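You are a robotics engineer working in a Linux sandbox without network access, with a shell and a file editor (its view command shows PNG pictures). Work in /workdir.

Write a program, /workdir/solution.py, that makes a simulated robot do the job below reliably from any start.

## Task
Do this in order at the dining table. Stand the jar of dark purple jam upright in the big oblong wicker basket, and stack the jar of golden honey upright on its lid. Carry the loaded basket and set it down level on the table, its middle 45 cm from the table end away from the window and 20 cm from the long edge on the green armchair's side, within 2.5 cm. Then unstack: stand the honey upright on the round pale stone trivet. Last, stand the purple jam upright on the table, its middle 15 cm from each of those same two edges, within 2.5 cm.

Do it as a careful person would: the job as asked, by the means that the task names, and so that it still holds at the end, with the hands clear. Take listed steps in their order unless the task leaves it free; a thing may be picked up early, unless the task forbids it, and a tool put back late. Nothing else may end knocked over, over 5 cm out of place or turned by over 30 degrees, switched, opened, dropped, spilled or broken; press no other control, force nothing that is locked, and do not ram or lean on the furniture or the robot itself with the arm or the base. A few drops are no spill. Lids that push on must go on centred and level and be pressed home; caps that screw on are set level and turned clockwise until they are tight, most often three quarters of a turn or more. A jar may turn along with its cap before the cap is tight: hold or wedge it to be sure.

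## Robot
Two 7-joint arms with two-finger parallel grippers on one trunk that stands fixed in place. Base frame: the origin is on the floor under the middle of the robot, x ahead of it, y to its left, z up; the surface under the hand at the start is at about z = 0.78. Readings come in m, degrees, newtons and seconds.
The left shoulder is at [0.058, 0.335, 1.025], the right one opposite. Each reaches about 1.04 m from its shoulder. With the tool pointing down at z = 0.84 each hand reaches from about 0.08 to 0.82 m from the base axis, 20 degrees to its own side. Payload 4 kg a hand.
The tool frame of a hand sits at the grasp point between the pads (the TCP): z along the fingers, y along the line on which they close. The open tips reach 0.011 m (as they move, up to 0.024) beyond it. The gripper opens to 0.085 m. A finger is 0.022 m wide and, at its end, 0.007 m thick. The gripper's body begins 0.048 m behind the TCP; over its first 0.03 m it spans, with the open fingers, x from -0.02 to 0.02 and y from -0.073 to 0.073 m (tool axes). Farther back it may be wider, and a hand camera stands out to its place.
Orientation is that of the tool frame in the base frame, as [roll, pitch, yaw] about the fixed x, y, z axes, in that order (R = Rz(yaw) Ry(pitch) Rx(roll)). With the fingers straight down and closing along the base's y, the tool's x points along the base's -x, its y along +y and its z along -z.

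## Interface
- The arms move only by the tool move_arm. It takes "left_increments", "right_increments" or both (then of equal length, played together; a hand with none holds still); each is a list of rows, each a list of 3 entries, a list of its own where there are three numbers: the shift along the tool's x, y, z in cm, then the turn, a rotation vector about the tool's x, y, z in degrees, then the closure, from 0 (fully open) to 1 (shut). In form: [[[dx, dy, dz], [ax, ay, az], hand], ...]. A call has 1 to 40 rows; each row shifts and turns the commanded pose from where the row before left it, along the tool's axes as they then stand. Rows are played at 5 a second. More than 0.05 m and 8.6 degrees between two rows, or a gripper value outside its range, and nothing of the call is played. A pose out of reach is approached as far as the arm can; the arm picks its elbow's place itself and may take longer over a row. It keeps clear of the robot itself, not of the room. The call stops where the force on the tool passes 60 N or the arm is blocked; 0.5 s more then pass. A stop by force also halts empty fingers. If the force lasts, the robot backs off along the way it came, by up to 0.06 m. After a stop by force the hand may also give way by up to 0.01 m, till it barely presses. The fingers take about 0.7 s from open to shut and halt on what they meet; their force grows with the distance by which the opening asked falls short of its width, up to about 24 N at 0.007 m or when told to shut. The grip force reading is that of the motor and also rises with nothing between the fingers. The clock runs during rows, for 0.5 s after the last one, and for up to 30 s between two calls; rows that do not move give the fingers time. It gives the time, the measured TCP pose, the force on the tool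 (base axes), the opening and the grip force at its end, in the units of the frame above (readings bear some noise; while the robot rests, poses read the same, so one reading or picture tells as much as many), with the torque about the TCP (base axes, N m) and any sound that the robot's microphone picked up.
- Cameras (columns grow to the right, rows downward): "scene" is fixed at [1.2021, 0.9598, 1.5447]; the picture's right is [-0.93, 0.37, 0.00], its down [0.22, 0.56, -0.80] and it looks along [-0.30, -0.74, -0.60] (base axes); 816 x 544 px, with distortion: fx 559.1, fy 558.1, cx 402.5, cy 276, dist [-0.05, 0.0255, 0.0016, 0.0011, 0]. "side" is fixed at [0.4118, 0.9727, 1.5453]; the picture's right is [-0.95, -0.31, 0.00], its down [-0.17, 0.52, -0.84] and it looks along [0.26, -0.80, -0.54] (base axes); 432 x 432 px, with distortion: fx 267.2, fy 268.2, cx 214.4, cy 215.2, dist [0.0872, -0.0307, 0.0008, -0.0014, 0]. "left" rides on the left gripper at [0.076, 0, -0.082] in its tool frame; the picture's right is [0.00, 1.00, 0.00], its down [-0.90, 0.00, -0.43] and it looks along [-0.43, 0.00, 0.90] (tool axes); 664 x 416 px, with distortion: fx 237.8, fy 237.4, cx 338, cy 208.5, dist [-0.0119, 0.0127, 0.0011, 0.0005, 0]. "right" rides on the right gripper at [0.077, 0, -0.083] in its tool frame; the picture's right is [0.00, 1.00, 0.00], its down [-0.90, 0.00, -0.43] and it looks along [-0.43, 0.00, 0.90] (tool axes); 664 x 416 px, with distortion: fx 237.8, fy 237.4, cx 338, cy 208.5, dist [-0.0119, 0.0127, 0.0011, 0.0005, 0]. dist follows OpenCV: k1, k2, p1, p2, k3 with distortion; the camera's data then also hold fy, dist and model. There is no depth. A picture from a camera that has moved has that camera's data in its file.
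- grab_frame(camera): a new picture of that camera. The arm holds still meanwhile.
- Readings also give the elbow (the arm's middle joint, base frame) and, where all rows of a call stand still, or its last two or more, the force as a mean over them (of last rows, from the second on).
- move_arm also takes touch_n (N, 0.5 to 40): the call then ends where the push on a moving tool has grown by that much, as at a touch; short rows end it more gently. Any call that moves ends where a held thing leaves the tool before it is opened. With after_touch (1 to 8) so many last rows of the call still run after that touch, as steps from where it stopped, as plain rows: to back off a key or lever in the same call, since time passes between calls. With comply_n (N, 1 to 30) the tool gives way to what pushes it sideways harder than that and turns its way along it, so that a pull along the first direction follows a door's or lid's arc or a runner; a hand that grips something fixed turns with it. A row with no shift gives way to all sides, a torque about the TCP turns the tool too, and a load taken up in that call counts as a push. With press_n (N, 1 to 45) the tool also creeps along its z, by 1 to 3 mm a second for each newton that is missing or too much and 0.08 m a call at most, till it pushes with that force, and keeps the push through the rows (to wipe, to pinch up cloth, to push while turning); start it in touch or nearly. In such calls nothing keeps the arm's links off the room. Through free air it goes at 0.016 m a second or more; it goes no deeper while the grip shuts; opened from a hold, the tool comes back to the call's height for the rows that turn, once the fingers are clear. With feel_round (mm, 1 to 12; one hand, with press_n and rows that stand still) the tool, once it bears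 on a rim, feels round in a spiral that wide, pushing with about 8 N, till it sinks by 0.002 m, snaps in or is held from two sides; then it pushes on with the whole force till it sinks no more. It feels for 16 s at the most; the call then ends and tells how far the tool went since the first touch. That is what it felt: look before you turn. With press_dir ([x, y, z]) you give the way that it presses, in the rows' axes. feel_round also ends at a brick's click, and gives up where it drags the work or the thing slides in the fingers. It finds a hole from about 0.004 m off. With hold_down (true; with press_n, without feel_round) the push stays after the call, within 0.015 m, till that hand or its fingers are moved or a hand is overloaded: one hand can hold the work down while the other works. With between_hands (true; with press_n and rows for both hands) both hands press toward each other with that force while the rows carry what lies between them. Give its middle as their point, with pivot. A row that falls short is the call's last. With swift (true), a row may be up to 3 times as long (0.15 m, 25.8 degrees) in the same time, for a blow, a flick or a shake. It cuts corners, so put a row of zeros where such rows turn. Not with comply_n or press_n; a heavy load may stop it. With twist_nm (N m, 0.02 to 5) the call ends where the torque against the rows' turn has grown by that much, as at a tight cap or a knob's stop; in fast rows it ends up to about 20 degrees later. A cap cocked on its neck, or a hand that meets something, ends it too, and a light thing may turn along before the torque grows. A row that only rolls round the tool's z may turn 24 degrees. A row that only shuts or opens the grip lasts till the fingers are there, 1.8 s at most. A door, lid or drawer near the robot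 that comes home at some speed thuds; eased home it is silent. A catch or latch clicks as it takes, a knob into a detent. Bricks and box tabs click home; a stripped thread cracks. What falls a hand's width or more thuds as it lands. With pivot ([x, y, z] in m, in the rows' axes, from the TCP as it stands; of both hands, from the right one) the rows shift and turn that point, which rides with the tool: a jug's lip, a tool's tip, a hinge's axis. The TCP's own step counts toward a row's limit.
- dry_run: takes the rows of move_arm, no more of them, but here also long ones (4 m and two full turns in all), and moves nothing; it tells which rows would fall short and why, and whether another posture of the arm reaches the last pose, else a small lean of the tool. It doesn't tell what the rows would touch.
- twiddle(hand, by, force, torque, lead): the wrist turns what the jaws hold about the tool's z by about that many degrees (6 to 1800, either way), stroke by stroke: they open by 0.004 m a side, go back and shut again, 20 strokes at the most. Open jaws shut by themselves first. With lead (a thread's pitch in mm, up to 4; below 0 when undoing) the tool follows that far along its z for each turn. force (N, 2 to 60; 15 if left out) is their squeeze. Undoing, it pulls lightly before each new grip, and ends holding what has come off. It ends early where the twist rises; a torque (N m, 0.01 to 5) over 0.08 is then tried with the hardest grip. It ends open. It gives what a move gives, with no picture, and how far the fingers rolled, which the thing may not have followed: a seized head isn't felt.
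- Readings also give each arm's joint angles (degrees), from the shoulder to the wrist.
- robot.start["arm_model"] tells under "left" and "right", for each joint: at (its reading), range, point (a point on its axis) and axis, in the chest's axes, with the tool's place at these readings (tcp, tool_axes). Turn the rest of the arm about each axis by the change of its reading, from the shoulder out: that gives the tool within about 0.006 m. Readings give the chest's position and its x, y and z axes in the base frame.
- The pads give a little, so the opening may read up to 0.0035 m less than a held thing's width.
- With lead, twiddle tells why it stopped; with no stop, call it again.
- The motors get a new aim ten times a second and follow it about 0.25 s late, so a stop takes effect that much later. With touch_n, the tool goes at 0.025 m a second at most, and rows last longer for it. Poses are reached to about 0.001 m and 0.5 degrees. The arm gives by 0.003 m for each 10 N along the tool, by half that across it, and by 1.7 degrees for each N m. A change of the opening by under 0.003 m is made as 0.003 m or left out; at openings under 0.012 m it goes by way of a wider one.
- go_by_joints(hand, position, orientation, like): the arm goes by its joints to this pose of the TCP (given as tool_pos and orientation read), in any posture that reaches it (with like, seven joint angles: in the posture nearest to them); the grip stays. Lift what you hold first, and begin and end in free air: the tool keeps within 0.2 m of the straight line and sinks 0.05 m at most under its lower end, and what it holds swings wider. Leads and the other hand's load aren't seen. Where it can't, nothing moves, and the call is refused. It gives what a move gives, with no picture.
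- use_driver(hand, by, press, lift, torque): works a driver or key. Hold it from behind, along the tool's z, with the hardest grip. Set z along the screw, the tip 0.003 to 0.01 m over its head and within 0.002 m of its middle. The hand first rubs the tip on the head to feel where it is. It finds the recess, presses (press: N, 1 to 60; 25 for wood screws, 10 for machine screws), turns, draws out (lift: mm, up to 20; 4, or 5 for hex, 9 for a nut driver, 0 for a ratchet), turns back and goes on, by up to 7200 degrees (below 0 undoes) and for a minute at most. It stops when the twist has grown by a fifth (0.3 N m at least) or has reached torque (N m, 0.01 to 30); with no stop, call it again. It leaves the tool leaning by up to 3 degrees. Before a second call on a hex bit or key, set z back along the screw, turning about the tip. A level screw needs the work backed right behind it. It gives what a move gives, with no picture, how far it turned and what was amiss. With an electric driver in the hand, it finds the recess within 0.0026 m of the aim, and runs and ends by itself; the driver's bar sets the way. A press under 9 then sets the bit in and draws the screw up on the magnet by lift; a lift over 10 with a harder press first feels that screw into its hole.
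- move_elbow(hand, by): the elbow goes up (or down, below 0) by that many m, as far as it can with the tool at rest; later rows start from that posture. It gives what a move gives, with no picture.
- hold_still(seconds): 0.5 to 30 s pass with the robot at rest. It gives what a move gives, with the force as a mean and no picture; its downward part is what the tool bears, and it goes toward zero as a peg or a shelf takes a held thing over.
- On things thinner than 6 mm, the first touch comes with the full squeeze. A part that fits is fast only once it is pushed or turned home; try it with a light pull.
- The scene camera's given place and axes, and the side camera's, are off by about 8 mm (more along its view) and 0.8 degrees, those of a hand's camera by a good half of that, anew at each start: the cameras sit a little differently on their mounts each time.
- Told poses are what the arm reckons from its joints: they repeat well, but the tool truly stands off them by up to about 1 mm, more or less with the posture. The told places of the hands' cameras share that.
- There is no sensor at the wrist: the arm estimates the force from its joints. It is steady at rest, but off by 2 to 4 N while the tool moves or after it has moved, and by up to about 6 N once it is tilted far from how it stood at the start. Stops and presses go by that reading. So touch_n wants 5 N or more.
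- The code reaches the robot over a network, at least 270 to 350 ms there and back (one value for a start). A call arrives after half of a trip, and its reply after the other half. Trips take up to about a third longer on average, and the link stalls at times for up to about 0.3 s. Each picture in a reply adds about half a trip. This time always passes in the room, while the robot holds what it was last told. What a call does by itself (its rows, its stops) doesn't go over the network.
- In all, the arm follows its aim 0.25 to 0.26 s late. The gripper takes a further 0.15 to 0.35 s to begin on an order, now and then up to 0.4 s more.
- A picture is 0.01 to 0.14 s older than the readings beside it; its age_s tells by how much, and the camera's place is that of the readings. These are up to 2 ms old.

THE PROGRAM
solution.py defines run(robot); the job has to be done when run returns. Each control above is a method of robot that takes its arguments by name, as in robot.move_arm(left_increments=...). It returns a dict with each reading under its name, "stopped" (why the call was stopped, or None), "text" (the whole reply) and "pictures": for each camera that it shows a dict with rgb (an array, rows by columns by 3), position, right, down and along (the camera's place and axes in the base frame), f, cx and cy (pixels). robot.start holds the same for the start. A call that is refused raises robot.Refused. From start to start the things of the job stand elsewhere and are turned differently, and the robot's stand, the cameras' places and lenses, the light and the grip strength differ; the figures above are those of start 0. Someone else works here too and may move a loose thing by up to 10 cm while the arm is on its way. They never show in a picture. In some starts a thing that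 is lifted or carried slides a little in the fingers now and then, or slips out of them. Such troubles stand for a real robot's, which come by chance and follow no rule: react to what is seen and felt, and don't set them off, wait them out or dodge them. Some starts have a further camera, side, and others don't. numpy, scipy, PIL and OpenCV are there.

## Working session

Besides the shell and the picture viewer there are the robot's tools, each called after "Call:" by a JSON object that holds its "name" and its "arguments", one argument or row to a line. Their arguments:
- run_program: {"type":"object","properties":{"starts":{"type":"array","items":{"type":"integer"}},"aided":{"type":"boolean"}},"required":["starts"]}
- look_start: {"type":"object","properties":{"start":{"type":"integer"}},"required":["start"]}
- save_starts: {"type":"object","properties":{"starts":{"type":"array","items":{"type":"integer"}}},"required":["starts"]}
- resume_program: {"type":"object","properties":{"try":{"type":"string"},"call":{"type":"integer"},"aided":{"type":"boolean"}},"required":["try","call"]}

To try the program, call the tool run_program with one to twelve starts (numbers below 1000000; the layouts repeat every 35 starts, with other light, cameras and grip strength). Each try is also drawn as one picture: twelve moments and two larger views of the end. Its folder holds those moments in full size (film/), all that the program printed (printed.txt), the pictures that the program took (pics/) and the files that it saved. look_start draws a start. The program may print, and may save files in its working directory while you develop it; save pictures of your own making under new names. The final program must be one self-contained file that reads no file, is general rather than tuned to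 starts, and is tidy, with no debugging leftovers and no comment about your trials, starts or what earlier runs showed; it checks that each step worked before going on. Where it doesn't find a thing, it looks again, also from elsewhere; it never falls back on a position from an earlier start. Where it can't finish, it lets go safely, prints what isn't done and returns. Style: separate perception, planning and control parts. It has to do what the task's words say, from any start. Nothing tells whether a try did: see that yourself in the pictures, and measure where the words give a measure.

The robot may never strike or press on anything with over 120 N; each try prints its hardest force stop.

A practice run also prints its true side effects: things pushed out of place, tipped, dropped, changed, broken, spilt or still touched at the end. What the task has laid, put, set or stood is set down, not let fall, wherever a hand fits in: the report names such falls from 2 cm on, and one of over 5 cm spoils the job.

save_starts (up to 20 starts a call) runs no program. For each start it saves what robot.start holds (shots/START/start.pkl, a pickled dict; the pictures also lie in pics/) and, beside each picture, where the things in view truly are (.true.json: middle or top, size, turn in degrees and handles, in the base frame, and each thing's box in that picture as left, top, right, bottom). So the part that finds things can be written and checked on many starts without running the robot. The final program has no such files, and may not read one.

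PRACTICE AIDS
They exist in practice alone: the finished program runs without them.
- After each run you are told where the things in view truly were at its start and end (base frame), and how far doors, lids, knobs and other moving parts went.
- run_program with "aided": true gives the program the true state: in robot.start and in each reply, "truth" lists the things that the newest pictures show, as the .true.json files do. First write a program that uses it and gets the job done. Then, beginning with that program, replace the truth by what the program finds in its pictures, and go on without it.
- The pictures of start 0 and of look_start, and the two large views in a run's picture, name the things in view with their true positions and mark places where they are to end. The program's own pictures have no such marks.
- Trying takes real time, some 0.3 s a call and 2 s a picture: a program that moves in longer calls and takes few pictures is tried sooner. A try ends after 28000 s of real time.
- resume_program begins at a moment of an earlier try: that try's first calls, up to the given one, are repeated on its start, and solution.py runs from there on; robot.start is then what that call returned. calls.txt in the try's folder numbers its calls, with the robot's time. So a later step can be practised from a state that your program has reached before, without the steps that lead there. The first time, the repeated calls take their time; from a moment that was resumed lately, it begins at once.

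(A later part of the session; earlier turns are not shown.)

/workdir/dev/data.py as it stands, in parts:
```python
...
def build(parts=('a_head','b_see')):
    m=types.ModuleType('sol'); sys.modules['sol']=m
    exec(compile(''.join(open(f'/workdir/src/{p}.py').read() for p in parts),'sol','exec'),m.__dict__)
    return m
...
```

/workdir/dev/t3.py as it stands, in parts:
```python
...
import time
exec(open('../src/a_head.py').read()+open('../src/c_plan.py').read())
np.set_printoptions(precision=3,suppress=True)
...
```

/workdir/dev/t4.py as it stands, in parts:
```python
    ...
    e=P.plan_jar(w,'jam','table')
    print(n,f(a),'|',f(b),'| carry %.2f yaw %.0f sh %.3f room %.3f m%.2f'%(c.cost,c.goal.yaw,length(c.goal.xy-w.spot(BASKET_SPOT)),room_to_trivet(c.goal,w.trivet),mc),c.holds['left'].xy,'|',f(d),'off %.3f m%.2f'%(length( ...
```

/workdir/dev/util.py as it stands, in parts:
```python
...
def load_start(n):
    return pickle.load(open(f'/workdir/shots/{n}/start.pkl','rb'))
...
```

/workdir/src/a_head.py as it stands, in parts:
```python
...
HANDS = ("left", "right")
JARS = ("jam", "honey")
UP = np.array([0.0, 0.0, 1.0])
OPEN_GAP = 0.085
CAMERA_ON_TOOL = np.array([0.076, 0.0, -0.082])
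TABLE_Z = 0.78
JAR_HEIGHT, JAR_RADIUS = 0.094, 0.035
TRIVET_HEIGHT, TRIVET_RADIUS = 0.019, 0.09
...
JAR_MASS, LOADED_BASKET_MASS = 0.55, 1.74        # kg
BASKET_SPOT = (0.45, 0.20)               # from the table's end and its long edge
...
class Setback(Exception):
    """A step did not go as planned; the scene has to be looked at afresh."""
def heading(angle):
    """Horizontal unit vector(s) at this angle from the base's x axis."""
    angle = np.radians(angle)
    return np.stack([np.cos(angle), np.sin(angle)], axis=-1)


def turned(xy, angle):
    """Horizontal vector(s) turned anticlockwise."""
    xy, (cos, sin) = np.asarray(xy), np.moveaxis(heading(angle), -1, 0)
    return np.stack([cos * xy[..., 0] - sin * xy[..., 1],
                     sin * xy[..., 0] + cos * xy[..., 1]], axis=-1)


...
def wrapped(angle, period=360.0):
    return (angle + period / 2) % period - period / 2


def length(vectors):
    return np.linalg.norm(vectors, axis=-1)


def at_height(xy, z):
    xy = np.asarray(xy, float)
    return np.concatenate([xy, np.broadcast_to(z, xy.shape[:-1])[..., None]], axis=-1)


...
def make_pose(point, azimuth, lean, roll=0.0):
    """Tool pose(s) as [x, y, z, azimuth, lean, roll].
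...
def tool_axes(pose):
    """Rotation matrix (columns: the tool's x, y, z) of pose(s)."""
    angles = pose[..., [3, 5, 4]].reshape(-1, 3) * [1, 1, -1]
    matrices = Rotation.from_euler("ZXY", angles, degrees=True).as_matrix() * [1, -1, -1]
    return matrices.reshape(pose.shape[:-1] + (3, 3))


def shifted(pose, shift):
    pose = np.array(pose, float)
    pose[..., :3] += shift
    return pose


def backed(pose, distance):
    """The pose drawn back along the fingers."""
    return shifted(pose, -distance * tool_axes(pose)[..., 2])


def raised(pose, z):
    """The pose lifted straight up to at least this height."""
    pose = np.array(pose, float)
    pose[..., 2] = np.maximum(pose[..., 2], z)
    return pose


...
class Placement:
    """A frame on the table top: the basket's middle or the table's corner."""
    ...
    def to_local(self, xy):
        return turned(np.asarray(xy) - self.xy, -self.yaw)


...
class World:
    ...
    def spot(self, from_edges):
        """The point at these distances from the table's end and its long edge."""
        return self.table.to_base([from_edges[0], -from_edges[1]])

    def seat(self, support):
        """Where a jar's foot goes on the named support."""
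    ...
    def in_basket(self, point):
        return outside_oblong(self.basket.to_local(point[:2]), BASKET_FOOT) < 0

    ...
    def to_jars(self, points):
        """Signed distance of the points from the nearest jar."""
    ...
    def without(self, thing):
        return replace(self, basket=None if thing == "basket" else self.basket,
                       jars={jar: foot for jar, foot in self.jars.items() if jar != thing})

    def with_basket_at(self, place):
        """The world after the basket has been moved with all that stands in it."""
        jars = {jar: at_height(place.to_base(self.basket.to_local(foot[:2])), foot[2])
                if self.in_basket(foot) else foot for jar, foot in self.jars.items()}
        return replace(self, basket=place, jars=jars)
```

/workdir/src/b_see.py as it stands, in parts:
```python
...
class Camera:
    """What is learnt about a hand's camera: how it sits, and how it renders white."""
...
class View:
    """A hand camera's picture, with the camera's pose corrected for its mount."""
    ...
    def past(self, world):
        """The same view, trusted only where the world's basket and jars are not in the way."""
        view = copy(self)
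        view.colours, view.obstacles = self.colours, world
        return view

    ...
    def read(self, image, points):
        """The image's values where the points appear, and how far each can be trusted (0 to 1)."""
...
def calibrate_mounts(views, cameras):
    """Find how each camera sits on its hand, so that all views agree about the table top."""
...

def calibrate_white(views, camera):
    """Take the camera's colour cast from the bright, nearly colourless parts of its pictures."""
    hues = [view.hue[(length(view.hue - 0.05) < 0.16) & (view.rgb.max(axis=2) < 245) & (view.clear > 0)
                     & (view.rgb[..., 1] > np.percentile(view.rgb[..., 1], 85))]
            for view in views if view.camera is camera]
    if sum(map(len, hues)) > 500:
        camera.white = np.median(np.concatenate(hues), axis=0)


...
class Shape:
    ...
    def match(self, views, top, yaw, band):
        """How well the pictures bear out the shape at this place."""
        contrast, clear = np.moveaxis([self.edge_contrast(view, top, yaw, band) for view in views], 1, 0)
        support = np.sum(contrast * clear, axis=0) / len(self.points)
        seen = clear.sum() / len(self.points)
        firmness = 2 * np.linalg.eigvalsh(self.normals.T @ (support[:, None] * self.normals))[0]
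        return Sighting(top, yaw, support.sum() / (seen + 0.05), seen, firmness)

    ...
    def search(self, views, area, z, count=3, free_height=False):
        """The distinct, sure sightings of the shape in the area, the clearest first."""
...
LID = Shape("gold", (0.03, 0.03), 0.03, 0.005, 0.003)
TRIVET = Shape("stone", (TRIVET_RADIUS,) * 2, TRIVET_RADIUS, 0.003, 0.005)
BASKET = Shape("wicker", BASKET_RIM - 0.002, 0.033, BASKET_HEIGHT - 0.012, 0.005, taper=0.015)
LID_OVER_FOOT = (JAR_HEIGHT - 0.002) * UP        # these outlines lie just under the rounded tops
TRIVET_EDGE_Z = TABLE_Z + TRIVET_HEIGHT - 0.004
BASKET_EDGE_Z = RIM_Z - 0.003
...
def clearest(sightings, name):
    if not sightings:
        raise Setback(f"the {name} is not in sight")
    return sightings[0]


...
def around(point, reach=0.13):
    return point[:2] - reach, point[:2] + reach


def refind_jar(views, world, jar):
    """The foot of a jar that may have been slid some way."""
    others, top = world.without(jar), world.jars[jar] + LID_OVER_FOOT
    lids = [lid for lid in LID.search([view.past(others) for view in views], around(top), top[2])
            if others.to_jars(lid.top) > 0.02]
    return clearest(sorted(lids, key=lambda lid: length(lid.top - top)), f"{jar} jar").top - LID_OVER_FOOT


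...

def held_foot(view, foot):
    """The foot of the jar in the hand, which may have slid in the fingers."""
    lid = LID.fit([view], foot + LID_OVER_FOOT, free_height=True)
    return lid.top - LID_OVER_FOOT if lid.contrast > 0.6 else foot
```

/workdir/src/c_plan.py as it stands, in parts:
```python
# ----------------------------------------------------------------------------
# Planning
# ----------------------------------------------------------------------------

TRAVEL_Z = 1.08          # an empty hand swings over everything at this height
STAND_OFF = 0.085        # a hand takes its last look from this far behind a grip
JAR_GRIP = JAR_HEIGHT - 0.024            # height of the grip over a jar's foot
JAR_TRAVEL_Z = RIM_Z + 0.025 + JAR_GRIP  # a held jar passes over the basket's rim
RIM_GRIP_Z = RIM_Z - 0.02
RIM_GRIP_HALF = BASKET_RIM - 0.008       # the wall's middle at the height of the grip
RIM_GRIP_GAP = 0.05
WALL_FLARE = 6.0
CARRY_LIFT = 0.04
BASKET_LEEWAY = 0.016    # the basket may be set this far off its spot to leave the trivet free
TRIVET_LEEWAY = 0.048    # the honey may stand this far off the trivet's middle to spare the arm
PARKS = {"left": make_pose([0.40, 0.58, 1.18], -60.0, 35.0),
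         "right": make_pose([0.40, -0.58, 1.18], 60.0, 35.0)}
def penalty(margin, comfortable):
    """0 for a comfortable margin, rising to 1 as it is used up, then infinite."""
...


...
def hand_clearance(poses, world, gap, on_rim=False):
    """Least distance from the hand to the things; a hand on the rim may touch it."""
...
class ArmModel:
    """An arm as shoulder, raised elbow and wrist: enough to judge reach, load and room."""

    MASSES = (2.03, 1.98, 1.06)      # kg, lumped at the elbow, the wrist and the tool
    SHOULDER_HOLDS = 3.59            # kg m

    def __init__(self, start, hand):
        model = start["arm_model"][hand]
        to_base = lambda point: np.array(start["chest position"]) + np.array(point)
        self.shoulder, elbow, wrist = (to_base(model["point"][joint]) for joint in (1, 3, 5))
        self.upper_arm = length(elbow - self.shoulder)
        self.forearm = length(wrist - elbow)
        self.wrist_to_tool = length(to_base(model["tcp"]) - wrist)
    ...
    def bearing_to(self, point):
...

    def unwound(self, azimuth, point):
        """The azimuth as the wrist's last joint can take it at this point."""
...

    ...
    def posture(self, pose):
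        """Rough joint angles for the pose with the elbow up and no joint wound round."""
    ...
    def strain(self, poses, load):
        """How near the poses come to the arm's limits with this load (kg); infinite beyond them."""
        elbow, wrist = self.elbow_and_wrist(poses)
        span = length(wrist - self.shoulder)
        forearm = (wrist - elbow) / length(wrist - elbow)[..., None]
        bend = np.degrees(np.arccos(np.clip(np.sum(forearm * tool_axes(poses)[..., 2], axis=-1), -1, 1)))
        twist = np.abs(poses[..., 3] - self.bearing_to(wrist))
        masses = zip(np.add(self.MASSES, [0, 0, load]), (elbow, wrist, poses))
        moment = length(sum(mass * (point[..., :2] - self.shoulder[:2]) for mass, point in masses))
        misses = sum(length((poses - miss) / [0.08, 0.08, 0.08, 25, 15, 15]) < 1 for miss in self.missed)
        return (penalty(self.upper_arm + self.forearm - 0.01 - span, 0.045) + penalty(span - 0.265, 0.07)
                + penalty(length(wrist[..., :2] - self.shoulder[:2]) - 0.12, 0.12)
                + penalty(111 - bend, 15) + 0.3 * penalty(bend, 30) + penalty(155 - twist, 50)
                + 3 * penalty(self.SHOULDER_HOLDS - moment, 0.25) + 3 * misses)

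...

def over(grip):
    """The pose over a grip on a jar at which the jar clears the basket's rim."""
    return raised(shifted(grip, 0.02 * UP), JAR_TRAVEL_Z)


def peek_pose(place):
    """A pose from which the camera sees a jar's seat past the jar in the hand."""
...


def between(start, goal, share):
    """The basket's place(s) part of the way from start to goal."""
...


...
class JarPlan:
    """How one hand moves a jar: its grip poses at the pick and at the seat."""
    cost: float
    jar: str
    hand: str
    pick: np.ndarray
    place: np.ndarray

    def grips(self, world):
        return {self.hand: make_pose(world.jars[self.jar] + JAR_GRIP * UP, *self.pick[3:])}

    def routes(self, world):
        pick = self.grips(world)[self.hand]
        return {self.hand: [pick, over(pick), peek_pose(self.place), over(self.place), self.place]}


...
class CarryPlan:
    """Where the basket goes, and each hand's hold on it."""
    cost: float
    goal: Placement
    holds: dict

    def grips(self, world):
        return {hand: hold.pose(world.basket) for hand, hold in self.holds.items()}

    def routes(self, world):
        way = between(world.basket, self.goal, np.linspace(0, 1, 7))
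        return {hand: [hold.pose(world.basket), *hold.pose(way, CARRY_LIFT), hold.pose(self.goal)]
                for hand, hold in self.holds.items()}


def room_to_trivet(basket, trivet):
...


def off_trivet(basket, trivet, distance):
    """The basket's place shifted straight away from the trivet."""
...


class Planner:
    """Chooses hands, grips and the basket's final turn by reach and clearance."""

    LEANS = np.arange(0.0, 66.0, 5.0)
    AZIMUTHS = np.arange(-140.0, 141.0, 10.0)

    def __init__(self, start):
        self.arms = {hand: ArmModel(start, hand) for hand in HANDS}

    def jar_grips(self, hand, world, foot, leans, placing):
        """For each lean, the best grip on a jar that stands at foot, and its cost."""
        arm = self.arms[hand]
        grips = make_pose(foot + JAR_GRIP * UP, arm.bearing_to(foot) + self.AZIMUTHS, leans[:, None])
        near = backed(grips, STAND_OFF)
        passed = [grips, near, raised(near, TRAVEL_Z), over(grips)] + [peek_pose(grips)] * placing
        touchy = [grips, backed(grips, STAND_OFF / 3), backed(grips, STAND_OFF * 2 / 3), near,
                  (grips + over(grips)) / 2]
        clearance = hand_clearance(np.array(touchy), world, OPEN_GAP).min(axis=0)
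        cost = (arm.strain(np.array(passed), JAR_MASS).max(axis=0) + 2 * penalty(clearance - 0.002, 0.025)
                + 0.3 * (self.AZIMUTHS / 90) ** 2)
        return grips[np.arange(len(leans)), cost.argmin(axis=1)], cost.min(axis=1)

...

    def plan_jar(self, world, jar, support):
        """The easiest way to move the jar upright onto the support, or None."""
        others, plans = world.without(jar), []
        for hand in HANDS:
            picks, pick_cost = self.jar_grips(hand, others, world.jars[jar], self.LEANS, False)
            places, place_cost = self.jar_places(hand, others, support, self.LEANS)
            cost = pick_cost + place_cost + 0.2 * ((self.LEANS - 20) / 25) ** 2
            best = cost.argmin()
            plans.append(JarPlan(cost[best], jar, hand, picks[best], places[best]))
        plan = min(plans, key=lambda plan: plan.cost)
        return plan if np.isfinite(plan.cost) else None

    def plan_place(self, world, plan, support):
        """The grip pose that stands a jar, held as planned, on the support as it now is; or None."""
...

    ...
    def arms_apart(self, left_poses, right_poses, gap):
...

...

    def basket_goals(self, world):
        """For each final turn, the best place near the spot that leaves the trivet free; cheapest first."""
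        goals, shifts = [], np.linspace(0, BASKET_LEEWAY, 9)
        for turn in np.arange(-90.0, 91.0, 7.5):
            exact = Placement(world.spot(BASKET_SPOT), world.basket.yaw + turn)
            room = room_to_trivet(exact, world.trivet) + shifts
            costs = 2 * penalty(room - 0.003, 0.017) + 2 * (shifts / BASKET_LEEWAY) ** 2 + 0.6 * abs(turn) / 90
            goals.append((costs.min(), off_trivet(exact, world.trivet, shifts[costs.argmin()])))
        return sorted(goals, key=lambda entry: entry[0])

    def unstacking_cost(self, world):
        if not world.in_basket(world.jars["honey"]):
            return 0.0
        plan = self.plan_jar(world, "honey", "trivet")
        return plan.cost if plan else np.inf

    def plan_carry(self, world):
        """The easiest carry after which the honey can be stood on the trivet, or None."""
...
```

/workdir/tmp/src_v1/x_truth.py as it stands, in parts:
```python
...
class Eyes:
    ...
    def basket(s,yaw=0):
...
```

View /workdir/tmp/g.png

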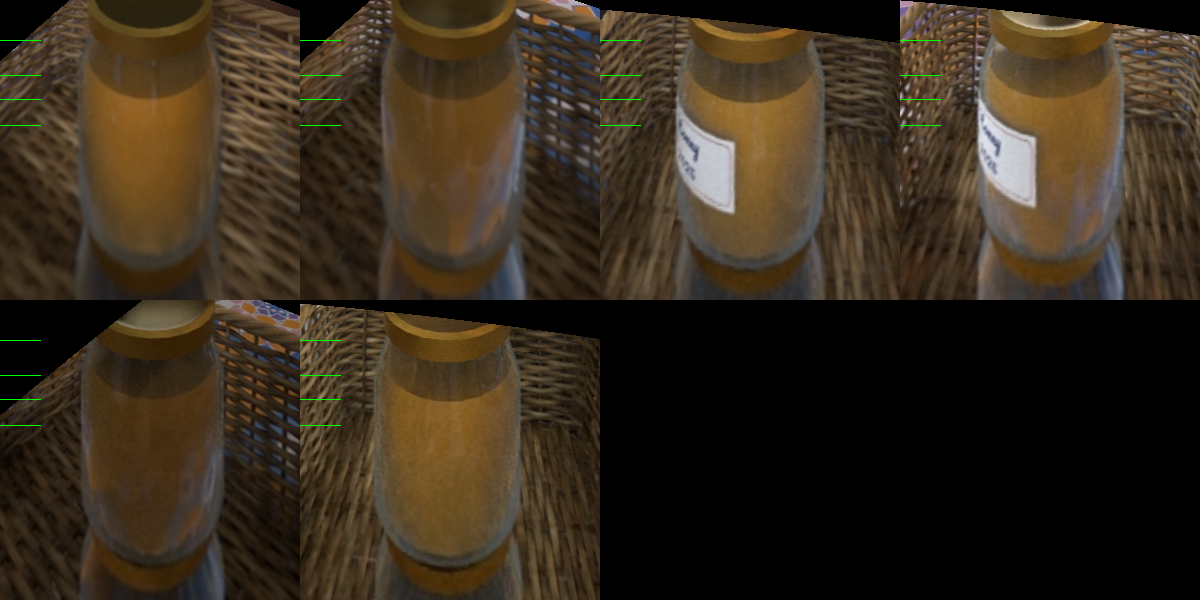

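```bash
cd /workdir/src; python - <<'EOF'
c=open('c_plan.py').read()
old=c[c.index('    def jar_grips('):c.index('    def plan_jar(')]
new='''    def grip_costs(self, hand, world, grips, placing):
        """How hard it is for the arm to come to these grips on a jar, and to leave them."""
        arm = self.arms[hand]
        costs = arm.strain(grips, JAR_MASS)
        reached = np.isfinite(costs)
        if reached.any():
            grips = grips[reached]
            near = backed(grips, STAND_OFF)
            passed = [grips, near, raised(near, TRAVEL_Z), over(grips)] + [peek_pose(grips)] * placing
            touchy = [backed(grips, distance) for distance in np.linspace(0, STAND_OFF, 4)] + [(grips + over(grips)) / 2]
            clearance = hand_clearance(np.array(touchy), world, OPEN_GAP).min(axis=0)
            costs[reached] = arm.strain(np.array(passed), JAR_MASS).max(axis=0) + 2 * penalty(clearance - 0.002, 0.025)
        return costs

    def jar_grips(self, hand, world, foot, leans, placing, offsets=np.zeros((1, 2))):
        """For each lean, the best grip on a jar at foot (or at one of the offsets from it), and its cost."""
        toward = self.arms[hand].bearing_to(foot)
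        points = foot + at_height(turned(offsets, toward), JAR_GRIP)
        grips = make_pose(points[:, None], toward + self.AZIMUTHS, leans[:, None, None])
        costs = (self.grip_costs(hand, world, grips, placing) + 0.3 * (self.AZIMUTHS / 90) ** 2
                 + (length(offsets)[:, None] / TRIVET_LEEWAY) ** 2).reshape(len(leans), -1)
        return grips.reshape(len(leans), -1, 6)[np.arange(len(leans)), costs.argmin(axis=1)], costs.min(axis=1)

    def jar_places(self, hand, world, support, leans):
        """For each lean, the best grip pose that stands a jar on the support, and its cost."""
        offsets = self.TRIVET_OFFSETS if support == "trivet" else np.zeros((1, 2))
        return self.jar_grips(hand, world, world.seat(support), leans, True, offsets)

'''
c=c.replace(old,new)
c=c.replace('''    LEANS = np.arange(0.0, 66.0, 5.0)
    AZIMUTHS = np.arange(-140.0, 141.0, 10.0)
''','''    LEANS = np.arange(0.0, 66.0, 5.0)
    AZIMUTHS = np.concatenate([np.arange(-140.0, -30.0, 15.0), np.arange(-25.0, 26.0, 5.0), np.arange(35.0, 141.0, 15.0)])
    TRIVET_OFFSETS = np.vstack([np.zeros(2)] + [share * TRIVET_LEEWAY * heading(np.linspace(120, 240, count))
                                                for share, count in ((0.35, 3), (0.7, 5), (1.0, 7))])
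''')
old=c[c.index('    def basket_goals('):c.index('    def unstacking_cost')]
new='''    def basket_goals(self, world):
        """Places at or near the spot that leave the trivet free, with their costs; cheapest first."""
        goals, shifts = [], np.linspace(0, BASKET_LEEWAY, 9)
        for turn in np.arange(-90.0, 91.0, 7.5):
            exact = Placement(world.spot(BASKET_SPOT), world.basket.yaw + turn)
            room = room_to_trivet(exact, world.trivet) + shifts
            costs = 2 * penalty(room - 0.003, 0.017) + 2 * (shifts / BASKET_LEEWAY) ** 2 + 0.6 * abs(turn) / 90
            for choice in {costs.argmin(), max(costs.argmin(), 5)}:
                goals.append((costs[choice], off_trivet(exact, world.trivet, shifts[choice])))
        return sorted(goals, key=lambda entry: entry[0])

'''
c=c.replace(old,new)
c=c.replace('TRIVET_LEEWAY = 0.048 ','TRIVET_LEEWAY = 0.046 ')
c=c.replace('SHOULDER_HOLDS = 3.59 ','SHOULDER_HOLDS = 3.6  ')
c=c.replace('3 * penalty(self.SHOULDER_HOLDS - moment, 0.25)','4 * penalty(self.SHOULDER_HOLDS - moment, 0.25)')
open('c_plan.py','w').write(c)
EOF
cd ../dev; sed -i "s/'off %.3f m%.2f'%(length(d.place\[:2\]-w.trivet),mom(P,d.hand,d.place,.55))/'off %.3f m%.2f cl%.3f'%(length(d.place[:2]-w.trivet),mom(P,d.hand,d.place,.55),hand_clearance(np.array([backed(d.place,x) for x in (0,.02,.04,.06,.085)]),w.without('honey'),OPEN_GAP).min())/" t4.py; python t4.py
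```

```text
0 r 0.00 l20 az52>19 | l 0.00 l20 az-12>-40 | carry 3.99 yaw 45 sh 0.002 room 0.018 m3.23 [0.09  0.117] | r 3.57 l65 az26>34 off 0.046 m3.50 cl0.017 | r 0.03 l25 az36>37 3.4s
1 r 0.01 l15 az49>13 | l 0.03 l30 az-20>-47 | carry 0.48 yaw 0 sh 0.000 room 0.065 m3.22 [-0.06   0.117] | r 0.47 l45 az18>16 off 0.016 m3.39 cl0.044 | r 0.02 l20 az38>51 3.0s
2 l 0.01 l20 az-3>-40 | l 0.05 l15 az-42>-40 | carry 1.37 yaw 38 sh 0.000 room 0.069 m3.30 [0.12  0.117] | l 1.11 l45 az-1>-9 off 0.032 m3.42 cl0.023 | r 0.03 l25 az41>44 8.1s
3 r 0.03 l10 az62>14 | l 0.00 l20 az-25>-58 | carry 1.26 yaw -68 sh 0.000 room 0.023 m3.13 [-0.09   0.117] | l 0.70 l40 az-6>-28 off 0.016 m3.38 cl0.016 | r 0.02 l20 az35>39 2.8s
4 r 0.03 l15 az66>30 | l 0.01 l15 az-7>-51 | carry 1.32 yaw 52 sh 0.002 room 0.018 m3.06 [0.172 0.   ] | r 0.85 l60 az26>48 off 0.016 m3.39 cl0.024 | r 0.03 l25 az41>44 3.4s
5 l 0.01 l15 az-6>-54 | l 0.02 l15 az-50>-54 | carry 2.57 yaw 38 sh 0.000 room 0.030 m3.34 [0.    0.117] | r 2.16 l65 az28>34 off 0.046 m3.43 cl0.024 | r 0.01 l20 az38>51 7.2s
6 l 0.08 l5 az-22>-64 | l 0.00 l20 az-12>-64 | carry 1.75 yaw -68 sh 0.000 room 0.045 m3.11 [-0.09   0.117] | l 1.16 l45 az-2>-32 off 0.032 m3.40 cl0.018 | r 0.01 l20 az38>52 7.2s
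7 l 0.03 l15 az-34>-56 | l 0.01 l20 az-15>-56 | carry 0.53 yaw 45 sh 0.000 room 0.043 m3.19 [0.172 0.   ] | r 0.14 l40 az31>14 off 0.000 m3.35 cl0.032 | r 0.03 l25 az41>44 2.5s
8 r 0.01 l15 az62>18 | l 0.00 l20 az-7>-47 | carry 0.94 yaw 45 sh 0.002 room 0.016 m3.24 [0.06  0.117] | r 0.36 l40 az31>37 off 0.016 m3.39 cl0.025 | r 0.03 l25 az41>44 1.7s
9 l 0.01 l15 az-2>-45 | l 0.01 l15 az-26>-45 | carry 0.78 yaw 38 sh 0.002 room 0.018 m3.00 [0.12  0.117] | r 0.47 l45 az21>26 off 0.016 m3.38 cl0.025 | r 0.03 l25 az41>44 2.0s
10 l 0.02 l15 az-2>-53 | l 0.00 l20 az-2>-53 | carry 2.25 yaw 60 sh 0.010 room 0.010 m3.18 [ 0.172 -0.06 ] | l 0.37 l25 az-16>-24 off 0.016 m3.22 cl0.020 | r 0.03 l25 az42>44 1.0s
11 l 0.02 l15 az-4>-53 | r 0.01 l15 az49>28 | carry 1.62 yaw 45 sh 0.000 room 0.067 m3.30 [0.172 0.   ] | l 1.18 l45 az-2>1 off 0.032 m3.43 cl0.021 | r 0.03 l25 az41>44 8.2s
12 l 0.02 l15 az-20>-59 | l 0.01 l25 az-11>-59 | carry 0.60 yaw 45 sh 0.000 room 0.021 m3.18 [0.172 0.   ] | r 0.16 l40 az31>50 off 0.000 m3.31 cl0.027 | r 0.03 l25 az41>44 1.6s
13 r 0.03 l20 az60>23 | l 0.05 l25 az-17>-36 | carry 0.62 yaw 0 sh 0.000 room 0.065 m3.07 [0.03  0.117] | r 0.62 l55 az21>9 off 0.016 m3.37 cl0.035 | r 0.03 l25 az41>44 4.2s
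14 l 0.02 l15 az-1>-50 | l 0.00 l20 az-8>-50 | carry 5.17 yaw 38 sh 0.002 room 0.020 m3.11 [0.12  0.117] | r 4.72 l65 az26>33 off 0.046 m3.55 cl0.015 | r 0.03 l25 az36>37 4.4s
15 l 0.02 l15 az-42>-38 | l 0.00 l20 az-6>-38 | carry 0.95 yaw 0 sh 0.000 room 0.065 m3.11 [0.09  0.117] | r 0.94 l65 az29>17 off 0.016 m3.40 cl0.044 | r 0.06 l30 az44>41 5.2s
16 r 0.04 l20 az29>17 | l 0.00 l20 az-12>-42 | carry 1.65 yaw 30 sh 0.000 room 0.042 m3.27 [0.12  0.117] | r 1.44 l65 az31>24 off 0.032 m3.41 cl0.028 | r 0.03 l25 az41>44 7.8s
17 l 0.00 l20 az-2>-46 | l 0.01 l25 az-13>-46 | carry 0.61 yaw 0 sh 0.000 room 0.065 m3.07 [0.03  0.117] | r 0.61 l55 az21>9 off 0.016 m3.37 cl0.035 | r 0.03 l25 az41>44 4.0s
18 r 0.02 l20 az57>11 | l 0.02 l20 az-45>-47 | carry 2.58 yaw 45 sh 0.000 room 0.027 m3.19 [0.172 0.06 ] | r 2.13 l65 az24>40 off 0.046 m3.42 cl0.022 | r 0.07 l30 az39>35 3.4s
19 r 0.03 l15 az58>36 | l 0.00 l20 az-17>-49 | carry 1.97 yaw 82 sh 0.004 room 0.016 m3.04 [ 0.172 -0.06 ] | l 0.72 l25 az-17>-12 off 0.016 m3.31 cl0.019 | r 0.03 l25 az41>44 3.1s
20 l 0.01 l20 az-22>-44 | l 0.00 l20 az-10>-54 | carry 3.65 yaw 68 sh 0.008 room 0.011 m3.11 [0.172 0.   ] | l 1.81 l35 az-10>-19 off 0.016 m3.45 cl0.010 | r 0.03 l25 az36>37 2.2s
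21 l 0.04 l10 az-47>-62 | l 0.02 l15 az8>-62 | carry 3.24 yaw 68 sh 0.012 room 0.006 m3.18 [ 0.172 -0.06 ] | l 0.28 l25 az-16>-23 off 0.016 m3.20 cl0.021 | r 0.03 l25 az42>44 1.0s
22 l 0.01 l15 az-12>-52 | r 0.01 l15 az58>37 | carry 0.47 yaw 45 sh 0.000 room 0.034 m3.18 [0.172 0.   ] | l 0.10 l35 az3>2 off 0.000 m3.27 cl0.027 | r 0.06 l30 az44>41 1.9s
23 l 0.03 l15 az7>-44 | l 0.02 l15 az-42>-44 | carry 6.26 yaw -68 sh 0.010 room 0.050 m3.24 [-0.12   0.117] | l 4.32 l50 az-1>-29 off 0.046 m3.53 cl0.011 | l 0.09 l10 az-16>14 4.8s
24 l 0.07 l15 az-69>-54 | l 0.00 l20 az-24>-54 | carry 1.68 yaw -68 sh 0.000 room 0.019 m3.13 [-0.09   0.117] | l 0.97 l35 az-2>-24 off 0.016 m3.41 cl0.016 | r 0.03 l25 az51>44 3.9s
```

```bash
cd /workdir/src; python - <<'EOF'
c=open('c_plan.py').read()
c=c.replace('''    pick: np.ndarray
    place: np.ndarray

''','''    pick: np.ndarray
    place: np.ndarray
    open_gap, held_gaps = OPEN_GAP, (0.058, 0.074)

''')
c=c.replace('''    goal: Placement
    holds: dict

''','''    goal: Placement
    holds: dict
    open_gap, held_gaps = RIM_GRIP_GAP, (0.003, 0.02)

''')
c=c.replace('''# Planning
# ----------------------------------------------------------------------------
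''','''# Planning: reach and clearance
# ----------------------------------------------------------------------------
''')
c=c.replace('''def over(grip):''','''# ----------------------------------------------------------------------------
# Planning: grips, the carry, and the order of the steps
# ----------------------------------------------------------------------------

STEPS = (("jam", "basket"), ("honey", "jam"), ("basket", "table"), ("honey", "trivet"), ("jam", "table"))
CARRY_STEP = STEPS.index(("basket", "table"))
SEAT_TOLERANCE = {"basket": 0.03, "jam": 0.012, "trivet": TRIVET_RADIUS - JAR_RADIUS, "table": 0.015}
BASKET_TOLERANCE = 0.021


def over(grip):''')
c=c.rstrip()+'''

    def next_step(self, world, carried):
        """The index of the first step that is still to do; stacking is over once the basket has been carried."""
        def stands(jar, support):
            return length(world.jars[jar] - world.seat(support)) < SEAT_TOLERANCE[support]

        stacked = stands("honey", "jam") and world.in_basket(world.jars["jam"])
        on_spot = (length(world.basket.xy - world.spot(BASKET_SPOT)) < BASKET_TOLERANCE
                   and room_to_trivet(world.basket, world.trivet) > -0.006)
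        done = [carried or stacked or stands("jam", "basket"), carried or stacked,
                on_spot and np.isfinite(self.unstacking_cost(world)), stands("honey", "trivet"), stands("jam", "table")]
        return (done + [False]).index(False)


'''
open('c_plan.py','w').write(c)
EOF
cat > d_control.py <<'EOF'
# ----------------------------------------------------------------------------
# Control: arm motion
# ----------------------------------------------------------------------------

ROW_TIME, ROW_TURN, MAX_ROWS = 0.2, 8.0, 40
FREE_SPEED, LOADED_SPEED, BASKET_SPEED = 0.22, 0.15, 0.04
BUMP_FORCE, SET_DOWN_FORCE = 12, 6
LOWEST_GRIP_Z = TABLE_Z + JAR_GRIP - 0.012


def eased(count):
    """Shares of a way that starts and ends gently."""
    share = np.arange(1, count + 1) / count
    return share * share * (3 - 2 * share)


class Arms:
    """Moves the hands to poses given in the base frame; goals are dicts by hand."""

    def __init__(self, robot, models):
        self.robot, self.models, self.reading = robot, models, robot.start
        self.closure = dict.fromkeys(HANDS, 0.0)
        self.aim = {hand: self.measured(hand) for hand in HANDS}

    def measured(self, hand):
        point = np.array(self.reading[f"{hand}_tool_pos"])
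        axes = Rotation.from_euler("xyz", self.reading[f"{hand}_orientation"], degrees=True).as_matrix()
        azimuth, roll, pitch = Rotation.from_matrix(axes * [1, -1, -1]).as_euler("ZXY", degrees=True)
        return make_pose(point, self.models[hand].unwound(azimuth, point), -pitch, roll)

    def pose(self, hand):
        """The measured place with the commanded orientation, along which rows are taken."""
        return np.concatenate([self.reading[f"{hand}_tool_pos"], self.aim[hand][3:]])

    def gap(self, hand):
        return self.reading[f"{hand}_finger_gap"]

    def holds(self, hand):
        return self.closure[hand] == 1 and self.gap(hand) > 0.003

    def increments(self, paths):
        """The rows that take each hand through its poses."""
        increments = {}
        for hand, path in paths.items():
            poses = np.vstack([self.pose(hand), path])
            axes = Rotation.from_matrix(tool_axes(poses))
            shifts = 100 * axes[:-1].inv().apply(np.diff(poses[:, :3], axis=0))
            turns = (axes[:-1].inv() * axes[1:]).as_rotvec(degrees=True)
            increments[f"{hand}_increments"] = [[shift.tolist(), turn.tolist(), self.closure[hand]]
                                                for shift, turn in zip(shifts, turns)]
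        return increments

    def settle(self, reading, goals):
        """Take in the reply to a move; True if it ended at a touch, and a setback if it was stopped otherwise."""
        self.reading, stopped = reading, reading["stopped"] or ""
        touched = "as much as was asked" in stopped
        if stopped and not touched:
            self.aim = {hand: self.measured(hand) for hand in HANDS}
            raise Setback(stopped)
        self.aim.update(goals)
        return touched

    def play(self, paths, **options):
        """Play one pose a row for each hand; True if that ended at a touch."""
        try:
            reading = self.robot.move_arm(**self.increments(paths), **options)
        except self.robot.Refused as refusal:
            raise Setback(str(refusal)) from refusal
        return self.settle(reading, {hand: np.array(path[-1]) for hand, path in paths.items()})

    def follow(self, paths):
        """Play the paths through free air, and check that the hands got there."""
        self.play(paths)
        for hand, path in paths.items():
            error = self.measured(hand) - path[-1]
            if length(error[:3]) > 0.012 or length(wrapped(error[3:])) > 5:
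                self.models[hand].missed.append(path[-1])
                raise Setback(f"the {hand} hand fell short of its pose")

    def can_follow(self, routes):
        """Whether the arms, from their present postures, reach all these poses."""
        for hand, route in routes.items():
            if "every row is in reach" not in self.robot.dry_run(**self.increments({hand: route}))["text"]:
                self.models[hand].missed += [route[0], route[-1]]
                return False
        return True

    def move(self, goals, speed=FREE_SPEED):
        """Move the hands together, each on a straight line."""
        ways = {hand: goal - self.pose(hand) for hand, goal in goals.items()}
        steps = max(max(length(way[:3]) / (speed * ROW_TIME), np.abs(way[3:]).sum() / ROW_TURN) for way in ways.values())
        count = max(2, int(np.ceil(1.5 * steps)))
        if count > MAX_ROWS:
            self.move({hand: goals[hand] - way / 2 for hand, way in ways.items()}, speed)
            self.move(goals, speed)
        elif steps * speed * ROW_TIME > 0.001:
            self.follow({hand: self.pose(hand) + eased(count)[:, None] * way for hand, way in ways.items()})

    def feel(self, goals, force=BUMP_FORCE, step=0.005):
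        """Shift the hands slowly toward the goals' places; True if something resisted on the way."""
        ways = {hand: goal[:3] - self.pose(hand)[:3] for hand, goal in goals.items()}
        distance = max(map(length, ways.values()))
        count = int(np.clip(np.ceil(distance / step), 2, MAX_ROWS))
        shares = np.arange(1, count + 1)[:, None] / count
        paths = {hand: shifted(np.tile(self.pose(hand), (count, 1)), shares * way) for hand, way in ways.items()}
        return distance > 0.001 and self.play(paths, touch_n=force)

    def rise(self, hands):
        self.move({hand: raised(self.pose(hand), TRAVEL_Z) for hand in hands})

    def swing(self, hand, goal):
        """Bring an empty hand up and across to the goal, high over the table, with the elbow up."""
        self.rise([hand])
        orientation = Rotation.from_matrix(tool_axes(goal)).as_euler("xyz", degrees=True)
        try:
            reading = self.robot.go_by_joints(hand=hand, position=goal[:3].tolist(), orientation=orientation.tolist(),
                                              like=self.models[hand].posture(goal))
        except self.robot.Refused:
            self.move({hand: goal})
        else:
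            self.settle(reading, {hand: goal})

    def travel(self, goals):
        """Swing the hands to their goals one by one; a hand without a goal is parked first."""
        for hand in sorted(HANDS, key=lambda hand: (hand in goals, -length(self.pose(hand)[:3] - PARKS[hand][:3]))):
            goal = raised(goals.get(hand, PARKS[hand]), TRAVEL_Z)
            if hand in goals or length(self.pose(hand)[:3] - goal[:3]) > 0.02:
                self.swing(hand, goal)

    def set_gap(self, hands, gap):
        self.closure.update(dict.fromkeys(hands, float(1 - gap / OPEN_GAP)))
        self.play({hand: [self.pose(hand)] * 2 for hand in hands})

    def set_down(self, hands):
        """Lower what the hands hold till it rests: together, then each by itself in case it hangs askew."""
        for group in [hands] + [[hand] for hand in hands if len(hands) > 1]:
            self.feel({hand: at_height(self.pose(hand)[:2], LOWEST_GRIP_Z) for hand in group}, SET_DOWN_FORCE, 0.002)

    def let_go(self):
        """Set down whatever is held, open the hands and lift them clear."""
        holding = [hand for hand in HANDS if self.holds(hand)]
        if holding:
            self.set_down(holding)
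        for hand in HANDS:
            if self.closure[hand] == 1:
                self.set_gap([hand], RIM_GRIP_GAP if self.gap(hand) < 0.03 else OPEN_GAP)
        self.rise(HANDS)
        self.set_gap(HANDS, OPEN_GAP)


# ----------------------------------------------------------------------------
# Control: the job
# ----------------------------------------------------------------------------

# Where the cameras look from (place, azimuth, lean); the later pairs only if something is still missing.
STATIONS = ({"left": ([0.30, 0.36, 1.25], -90, 25), "right": ([0.45, -0.30, 1.30], 90, 25)},
            {"left": ([0.46, 0.24, 1.25], 0, 25), "right": ([0.33, -0.15, 1.30], 0, 15)},
            {"left": ([0.66, 0.18, 1.22], -10, 35), "right": ([0.55, -0.22, 1.25], 20, 35)},
            {"left": ([0.62, 0.50, 1.22], -70, 50), "right": ([0.76, -0.20, 1.24], 40, 45)},
            {"left": ([0.22, 0.48, 1.24], -45, 50), "right": ([0.40, -0.05, 1.22], 50, 45)})
USUAL_STATIONS = 3
ROUNDS, APPROACHES, PEEKS = 9, 5, 3
MOVED = 0.012            # a thing that has moved farther than this needs a new plan


def viewing_pose(camera_point, azimuth, lean):
    """The tool pose that puts its camera at this point."""
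    pose = make_pose(camera_point, azimuth, lean)
    return shifted(pose, -tool_axes(pose) @ CAMERA_ON_TOOL)


class Job:
    """Looks, does the next step that is still open, and checks it; after a setback it looks afresh."""

    def __init__(self, robot):
        self.robot = robot
        self.planner = Planner(robot.start)
        self.arms = Arms(robot, self.planner.arms)
        self.cameras = {hand: Camera() for hand in HANDS}
        self.world = None
        self.carried = False
        self.step = 0

    def look(self, hand):
        return View(self.robot.grab_frame(camera=hand)["pictures"][hand], self.cameras[hand], self.arms.gap(hand))

    def survey(self):
        """Find everything anew, from as many stations as it takes."""
        views = [] if self.world else [self.look(hand) for hand in HANDS]
        for count, stations in enumerate(STATIONS, 1):
            self.arms.travel({hand: viewing_pose(*station) for hand, station in stations.items()})
            views += [self.look(hand) for hand in HANDS]
            if count < USUAL_STATIONS:
                continue
            if not self.world:
                calibrate(views, list(self.cameras.values()))
            try:
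                self.world = find_all(views, self.world)
                return
            except Setback:
                if count == len(STATIONS):
                    raise

    def approach(self, thing, plan):
        """Bring the open hands to their grips, looking at each stage; False if a new plan is needed."""
        arms, planned = self.arms, plan.grips(self.world)
        arms.travel({hand: backed(grip, STAND_OFF) for hand, grip in planned.items()})
        arms.set_gap(planned, plan.open_gap)
        if not arms.can_follow(plan.routes(self.world)):
            return False
        for distance in (STAND_OFF, 0.055, 0.0, 0.0):
            self.world = refind([self.look(hand) for hand in planned], self.world, thing)
            grips = plan.grips(self.world)
            if any(length(grips[hand][:3] - planned[hand][:3]) > MOVED for hand in planned):
                arms.rise(planned)
                return False
            goals = {hand: backed(grip, distance) for hand, grip in grips.items()}
            if distance == STAND_OFF:
                arms.move(goals)
            elif arms.feel(goals):
                raise Setback(f"a hand met something on its way to the {thing}")
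        return True

    def take_hold(self, thing, make_plan):
        """Plan, approach and grip; returns the plan that was followed."""
        for _ in range(APPROACHES):
            plan = make_plan()
            if plan is None:
                raise Setback(f"there is no safe way to move the {thing}")
            if self.approach(thing, plan):
                hands, (least, most) = list(plan.grips(self.world)), plan.held_gaps
                self.arms.set_gap(hands, 0.0)
                if not all(least < self.arms.gap(hand) < most for hand in hands):
                    raise Setback(f"the fingers did not close on the {thing}")
                return plan
        raise Setback(f"the hand could not get to the {thing}")

    def aim_jar(self, plan, support):
        """Take the held jar to where its support can be seen; returns the grip pose that seats it."""
        arms, place = self.arms, plan.place
        for _ in range(PEEKS):
            arms.move({plan.hand: peek_pose(place)}, LOADED_SPEED)
            view, seat = self.look(plan.hand), self.world.seat(support)
            gripped = arms.pose(plan.hand)[:3] - JAR_GRIP * UP
            self.world.jars[plan.jar] = held_foot(view, gripped)
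            slide = self.world.jars[plan.jar] - gripped
            self.world = refind([view], self.world, support)
            if length(self.world.seat(support) - seat) < MOVED:
                return shifted(place, self.world.seat(support) - seat - slide)
            place = self.planner.plan_place(self.world, plan, support)
            if place is None:
                break
        raise Setback(f"the {plan.jar} cannot be stood on the {support} where that is now")

    def stand_jar(self, hand, jar, place):
        """Lower the held jar to the grip pose until it is borne, and draw the open hand back."""
        arms = self.arms
        arms.move({hand: over(arms.pose(hand))}, LOADED_SPEED)
        arms.move({hand: over(place)}, LOADED_SPEED)
        self.world.jars[jar] = place[:3] - JAR_GRIP * UP
        if arms.feel({hand: shifted(place, 0.012 * UP)}) and arms.pose(hand)[2] > place[2] + 0.025:
            raise Setback(f"the {jar} met something on its way down")
        for _ in range(3):
            if not arms.feel({hand: shifted(place, -0.012 * UP)}, SET_DOWN_FORCE, 0.002):
                raise Setback(f"there is nothing under the {jar}")
            if arms.pose(hand)[2] < place[2] + 0.005:
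                break
        arms.set_gap([hand], OPEN_GAP)
        arms.move({hand: backed(arms.pose(hand), STAND_OFF)}, LOADED_SPEED)

    def move_jar(self, jar, support):
        """Stand the jar on the support; if that goes wrong on the way, put it back."""
        plan = self.take_hold(jar, lambda: self.planner.plan_jar(self.world, jar, support))
        origin = self.arms.pose(plan.hand)
        try:
            self.arms.move({plan.hand: over(origin)}, LOADED_SPEED)
            self.stand_jar(plan.hand, jar, self.aim_jar(plan, support))
        except Setback:
            if self.arms.holds(plan.hand):
                self.stand_jar(plan.hand, jar, origin)
            raise
        self.world.jars[jar][2] = self.world.seat(support)[2]
        self.world = refind([self.look(plan.hand)], self.world, jar)

    def carry_basket(self):
        """Lift the basket level with both hands, and set it down on its spot."""
        arms = self.arms
        plan = self.take_hold("basket", lambda: self.planner.plan_carry(self.world))
        start, trivet = self.world.basket, self.world.trivet
        holds = {hand: replace(hold, xy=start.to_local(arms.pose(hand)[:2]), azimuth=arms.pose(hand)[3] - start.yaw)
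                 for hand, hold in plan.holds.items()}

        def holding_at(basket, lift):
            return {hand: hold.pose(basket, lift) for hand, hold in holds.items()}

        # The basket comes down well beside the trivet and covers the last bit low, so it cannot land on it.
        beside = off_trivet(plan.goal, trivet, max(0.0, 0.018 - room_to_trivet(plan.goal, trivet)))
        arms.move(holding_at(start, CARRY_LIFT), BASKET_SPEED)
        arms.follow(holding_at(between(start, beside, eased(MAX_ROWS)), CARRY_LIFT))
        self.world = self.world.with_basket_at(plan.goal)
        if not arms.feel(holding_at(beside, 0.012), SET_DOWN_FORCE, 0.003):
            arms.feel(holding_at(plan.goal, 0.012), step=0.002)
        arms.set_down(HANDS)
        arms.set_gap(HANDS, RIM_GRIP_GAP)
        arms.move({hand: backed(arms.pose(hand), STAND_OFF) for hand in HANDS}, LOADED_SPEED)
        arms.let_go()
        self.survey()

    def find_step(self):
        self.step = self.planner.next_step(self.world, self.carried)
        self.carried = self.carried or self.step > CARRY_STEP
        return self.step

    def work(self):
        """Do the open steps in their order; each has to be seen done before the next begins."""
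        while self.step < len(STEPS):
            step = self.step
            thing, support = STEPS[step]
            if step == CARRY_STEP:
                self.carry_basket()
            else:
                self.move_jar(thing, support)
            if self.find_step() <= step:
                raise Setback(f"the {thing} does not stand where it should")

    def recover(self):
        for _ in range(3):
            try:
                return self.arms.let_go()
            except Setback as setback:
                print(f"While letting go: {setback}")

    def run(self):
        for _ in range(ROUNDS):
            try:
                self.survey()
                if self.find_step() == len(STEPS):
                    print("The job is done.")
                    return
                self.work()
            except Setback as setback:
                print(f"Setback: {setback}")
                self.recover()
        open_steps = [f"the {thing} to its place on the {support}" for thing, support in STEPS[self.step:]]
        print("Not done:", "; ".join(open_steps) or "the last check of the result")


def run(robot):
    Job(robot).run()
EOF
python - <<'EOF'
b=open('/workdir/src/b_see.py').read()
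old=b[b.index('def calibrate_white'):b.index('# ----------------------------------------------------------------------------\n# Perception: finding the things')]
b=b.replace(old,old.rstrip()+'''


def calibrate(views, cameras):
    calibrate_mounts(views, cameras)
    for camera in cameras:
        calibrate_white(views, camera)


''')
old=b[b.index('def refind_jar'):b.index('def held_foot')]
new='''def refind_lid(views, others, top, name):
    """The lid nearest to where it was that is not another jar's."""
    lids = [lid.top for lid in LID.search(views, around(top), top[2]) if others.to_jars(lid.top) > 0.02]
    return clearest(sorted(lids, key=lambda lid: length(lid - top)), name)


def refind_outline(shape, views, top, yaw, name):
    """A big thing's place; a close view shows only part of it, so only clear evidence moves it."""
    known = shape.match(views, top, yaw, 2 * shape.band)
    for found in shape.search(views, around(top), top[2]):
        turn = wrapped(found.yaw - yaw, 180)
        moved = length(found.top - top) > 0.008 or abs(turn) > 3
        if moved and shape.match(views, found.top, found.yaw, 2 * shape.band).contrast > known.contrast + 0.05:
            return Placement(found.top[:2], yaw + turn)
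    if known.seen > 0.2 and known.contrast < 0.25:
        raise Setback(f"the {name} is not where it was")
    return Placement(top[:2], yaw)


def refind(views, world, thing):
    """The world with one thing's place brought up to date from close views; it may have been slid some way."""
    others = world.without(thing)
    views = [view.past(others) for view in views]
    if thing in JARS:
        lid = refind_lid(views, others, world.jars[thing] + LID_OVER_FOOT, thing)
        return replace(world, jars={**world.jars, thing: lid - LID_OVER_FOOT})
    if thing == "basket":
        top = at_height(world.basket.xy, BASKET_EDGE_Z)
        return world.with_basket_at(refind_outline(BASKET, views, top, world.basket.yaw, thing))
    if thing == "trivet":
        return replace(world, trivet=refind_outline(TRIVET, views, at_height(world.trivet, TRIVET_EDGE_Z), 0.0, thing).xy)
    return world


'''
b=b.replace(old,new)
open('/workdir/src/b_see.py','w').write(b)
EOF
cat > x_spy.py <<'EOF'


import json, time, traceback
np.set_printoptions(precision=4, suppress=True, linewidth=220)
LOG=open('trace.txt','w',buffering=1)
def log(*a): print(*a,file=LOG)
NAMES={'jar of plum jam':'jam','jar of honey':'honey','wicker basket':'basket','round trivet':'trivet'}
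class Spy:
    def __init__(s, robot):
        s.r=robot; s.start=robot.start; s.last=robot.start; s.Refused=robot.Refused; s.T={}; s.corner=None; s.n=0; s.note(robot.start); s.tag=''
    def note(s,r):
        for t in r.get('truth',[]):
            if t['name']=='dining table': s.corner=[t['top'][0]-0.67,t['top'][1]+0.18]
            if 'centre' in t and t['name'] in NAMES:
                v=[*t['centre'],t['yaw'],t['tilt']]
                if s.T.get(t['name'])!=v: log('      T',NAMES[t['name']],v)
                s.T[t['name']]=v
    def __getattr__(s,name):
        f=getattr(s.r,name)
        def g(**kw):
            try: r=f(**kw)
            except s.Refused as e:
                s.n+=1; log(f'  #{s.n} REFUSED',name,e); print('REFUSED',name,str(e)[:200]); raise
            s.n+=1
            if 'time_s' in r and name!='dry_run':
                s.last=r
                for h in HANDS:
                    if h+'_increments' in kw or kw.get('hand')==h:
                        log(f"  #{s.n} {r['time_s']} {name[:4]} {h[0]} n{len(kw.get(h+'_increments',[]))} t{kw.get('touch_n','')}",r[h+'_tool_pos'],r[h+'_orientation'],'F',r[h+'_contact_force'],'M',r[h+'_moment'],'g',r[h+'_finger_gap'],'J',[round(a) for a in r[h+'_joint angles']],(r['stopped'] or '')[:90],[l for l in r['text'].split('\n') if 'sound' in l or 'heard' in l or 'out of reach' in l] or '')
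            if name=='dry_run' and 'every row is in reach' not in r['text']: log('DRY',r['text']); print('DRY',r['text'][:300])
            s.note(r)
            if name=='grab_frame':
                h=kw['camera']; tag=[f.name for f in traceback.extract_stack()[::-1] if f.name in('survey','approach','aim_jar','move_jar')][:1]
                log(f'  #{s.n} look',h,tag)
                open('log.jsonl','a').write(json.dumps({'n':s.n,'hand':h,'tag':tag[0] if tag else '','corner':s.corner,'truth':s.T,'reading':{k:v for k,v in s.last.items() if k.endswith(('_pos','tion','gap'))}})+'\n')
            return r
        return g
def errors(w,only=None):
    out=[]
    for name,k in NAMES.items():
        if only and k!=only: continue
        p=w.jars[k]+[0,0,0.047] if k in w.jars else w.basket.xy if k=='basket' else w.trivet
        t=SPY.T.get(name)
        out.append(f'{k} {p}'+(f' err {((p-t[:len(p)])*1000).round(1)}' if t else '')+(f' yaw {w.basket.yaw:.1f}'+(f' err {wrapped(w.basket.yaw-t[3],180):.1f}' if t else '') if k=='basket' else ''))
    return ' | '.join(out)
_find_all,_refind,_held=find_all,refind,held_foot
def find_all(views,earlier):
    try: w=_find_all(views,earlier)
    except Setback as e: log('SURVEY FAILED',len(views),e); print('SURVEY FAILED',len(views),e); raise
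    log('SURVEY',len(views),w.table.xy,w.table.yaw,errors(w)); return w
def refind(views,world,thing):
    w=_refind(views,world,thing)
    if thing!='table': log('REFIND',errors(w,thing))
    return w
def held_foot(view,foot):
    f=_held(view,foot); log('HELD slide',((f-foot)*1000).round(1)); return f
_approach=Job.approach
def approach(self,thing,plan):
    log('PLAN',plan); r=_approach(self,thing,plan)
    if not r: print('re-approach',thing)
    return r
Job.approach=approach
_recover=Job.recover
def recover(self): log('SETBACK',traceback.format_exc(limit=-3)); _recover(self)
Job.recover=recover
_run=run
def run(robot):
    global SPY
    t=time.time(); SPY=Spy(robot)
    try: _run(SPY)
    finally: print('real time',round(time.time()-t),'cpu',round(time.process_time()),'robot time',SPY.last['time_s'])
EOF
cat > /workdir/dev/mk.sh <<'EOF'
cd /workdir/src; cat a_head.py b_see.py c_plan.py d_control.py $@ > ../solution.py; python -m py_compile ../solution.py && wc -l ../solution.py
EOF
sh /workdir/dev/mk.sh x_spy.py; cd /workdir/dev; python - <<'EOF'
from util import *
from data import build
S=build(('a_head','b_see','c_plan','d_control')); P=S.Planner(load_start(0))
for st in S.STATIONS:
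    p={h:S.viewing_pose(*s) for h,s in st.items()}
    print({h:(p[h][:3].round(3),P.arms[h].strain(p[h][None],0).round(2)) for h in p},P.arms_apart(p['left'],p['right'],0.085).round(3))
for a,b in zip(S.STATIONS,S.STATIONS[1:]):
    print(P.arms_apart(S.viewing_pose(*a['left']),S.viewing_pose(*b['right']),0.085).round(3),P.arms_apart(S.viewing_pose(*b['left']),S.viewing_pose(*a['right']),0.085).round(3))
EOF
```

```text
1382 ../solution.py
{'left': (array([0.3  , 0.394, 1.144]), array([0.22])), 'right': (array([ 0.45 , -0.334,  1.194]), array([0.11]))} 0.627
{'left': (array([0.426, 0.24 , 1.144]), array([0.])), 'right': (array([ 0.278, -0.15 ,  1.201]), array([0.01]))} 0.281
{'left': (array([0.645, 0.183, 1.109]), array([0.])), 'right': (array([ 0.536, -0.225,  1.139]), array([0.]))} 0.296
{'left': (array([0.625, 0.487, 1.109]), array([0.03])), 'right': (array([ 0.763, -0.197,  1.128]), array([0.]))} 0.624
{'left': (array([0.23 , 0.47 , 1.129]), array([0.68])), 'right': (array([ 0.403, -0.047,  1.108]), array([0.01]))} 0.458
0.412 0.457
0.343 0.301
0.288 0.629
0.505 0.654
```

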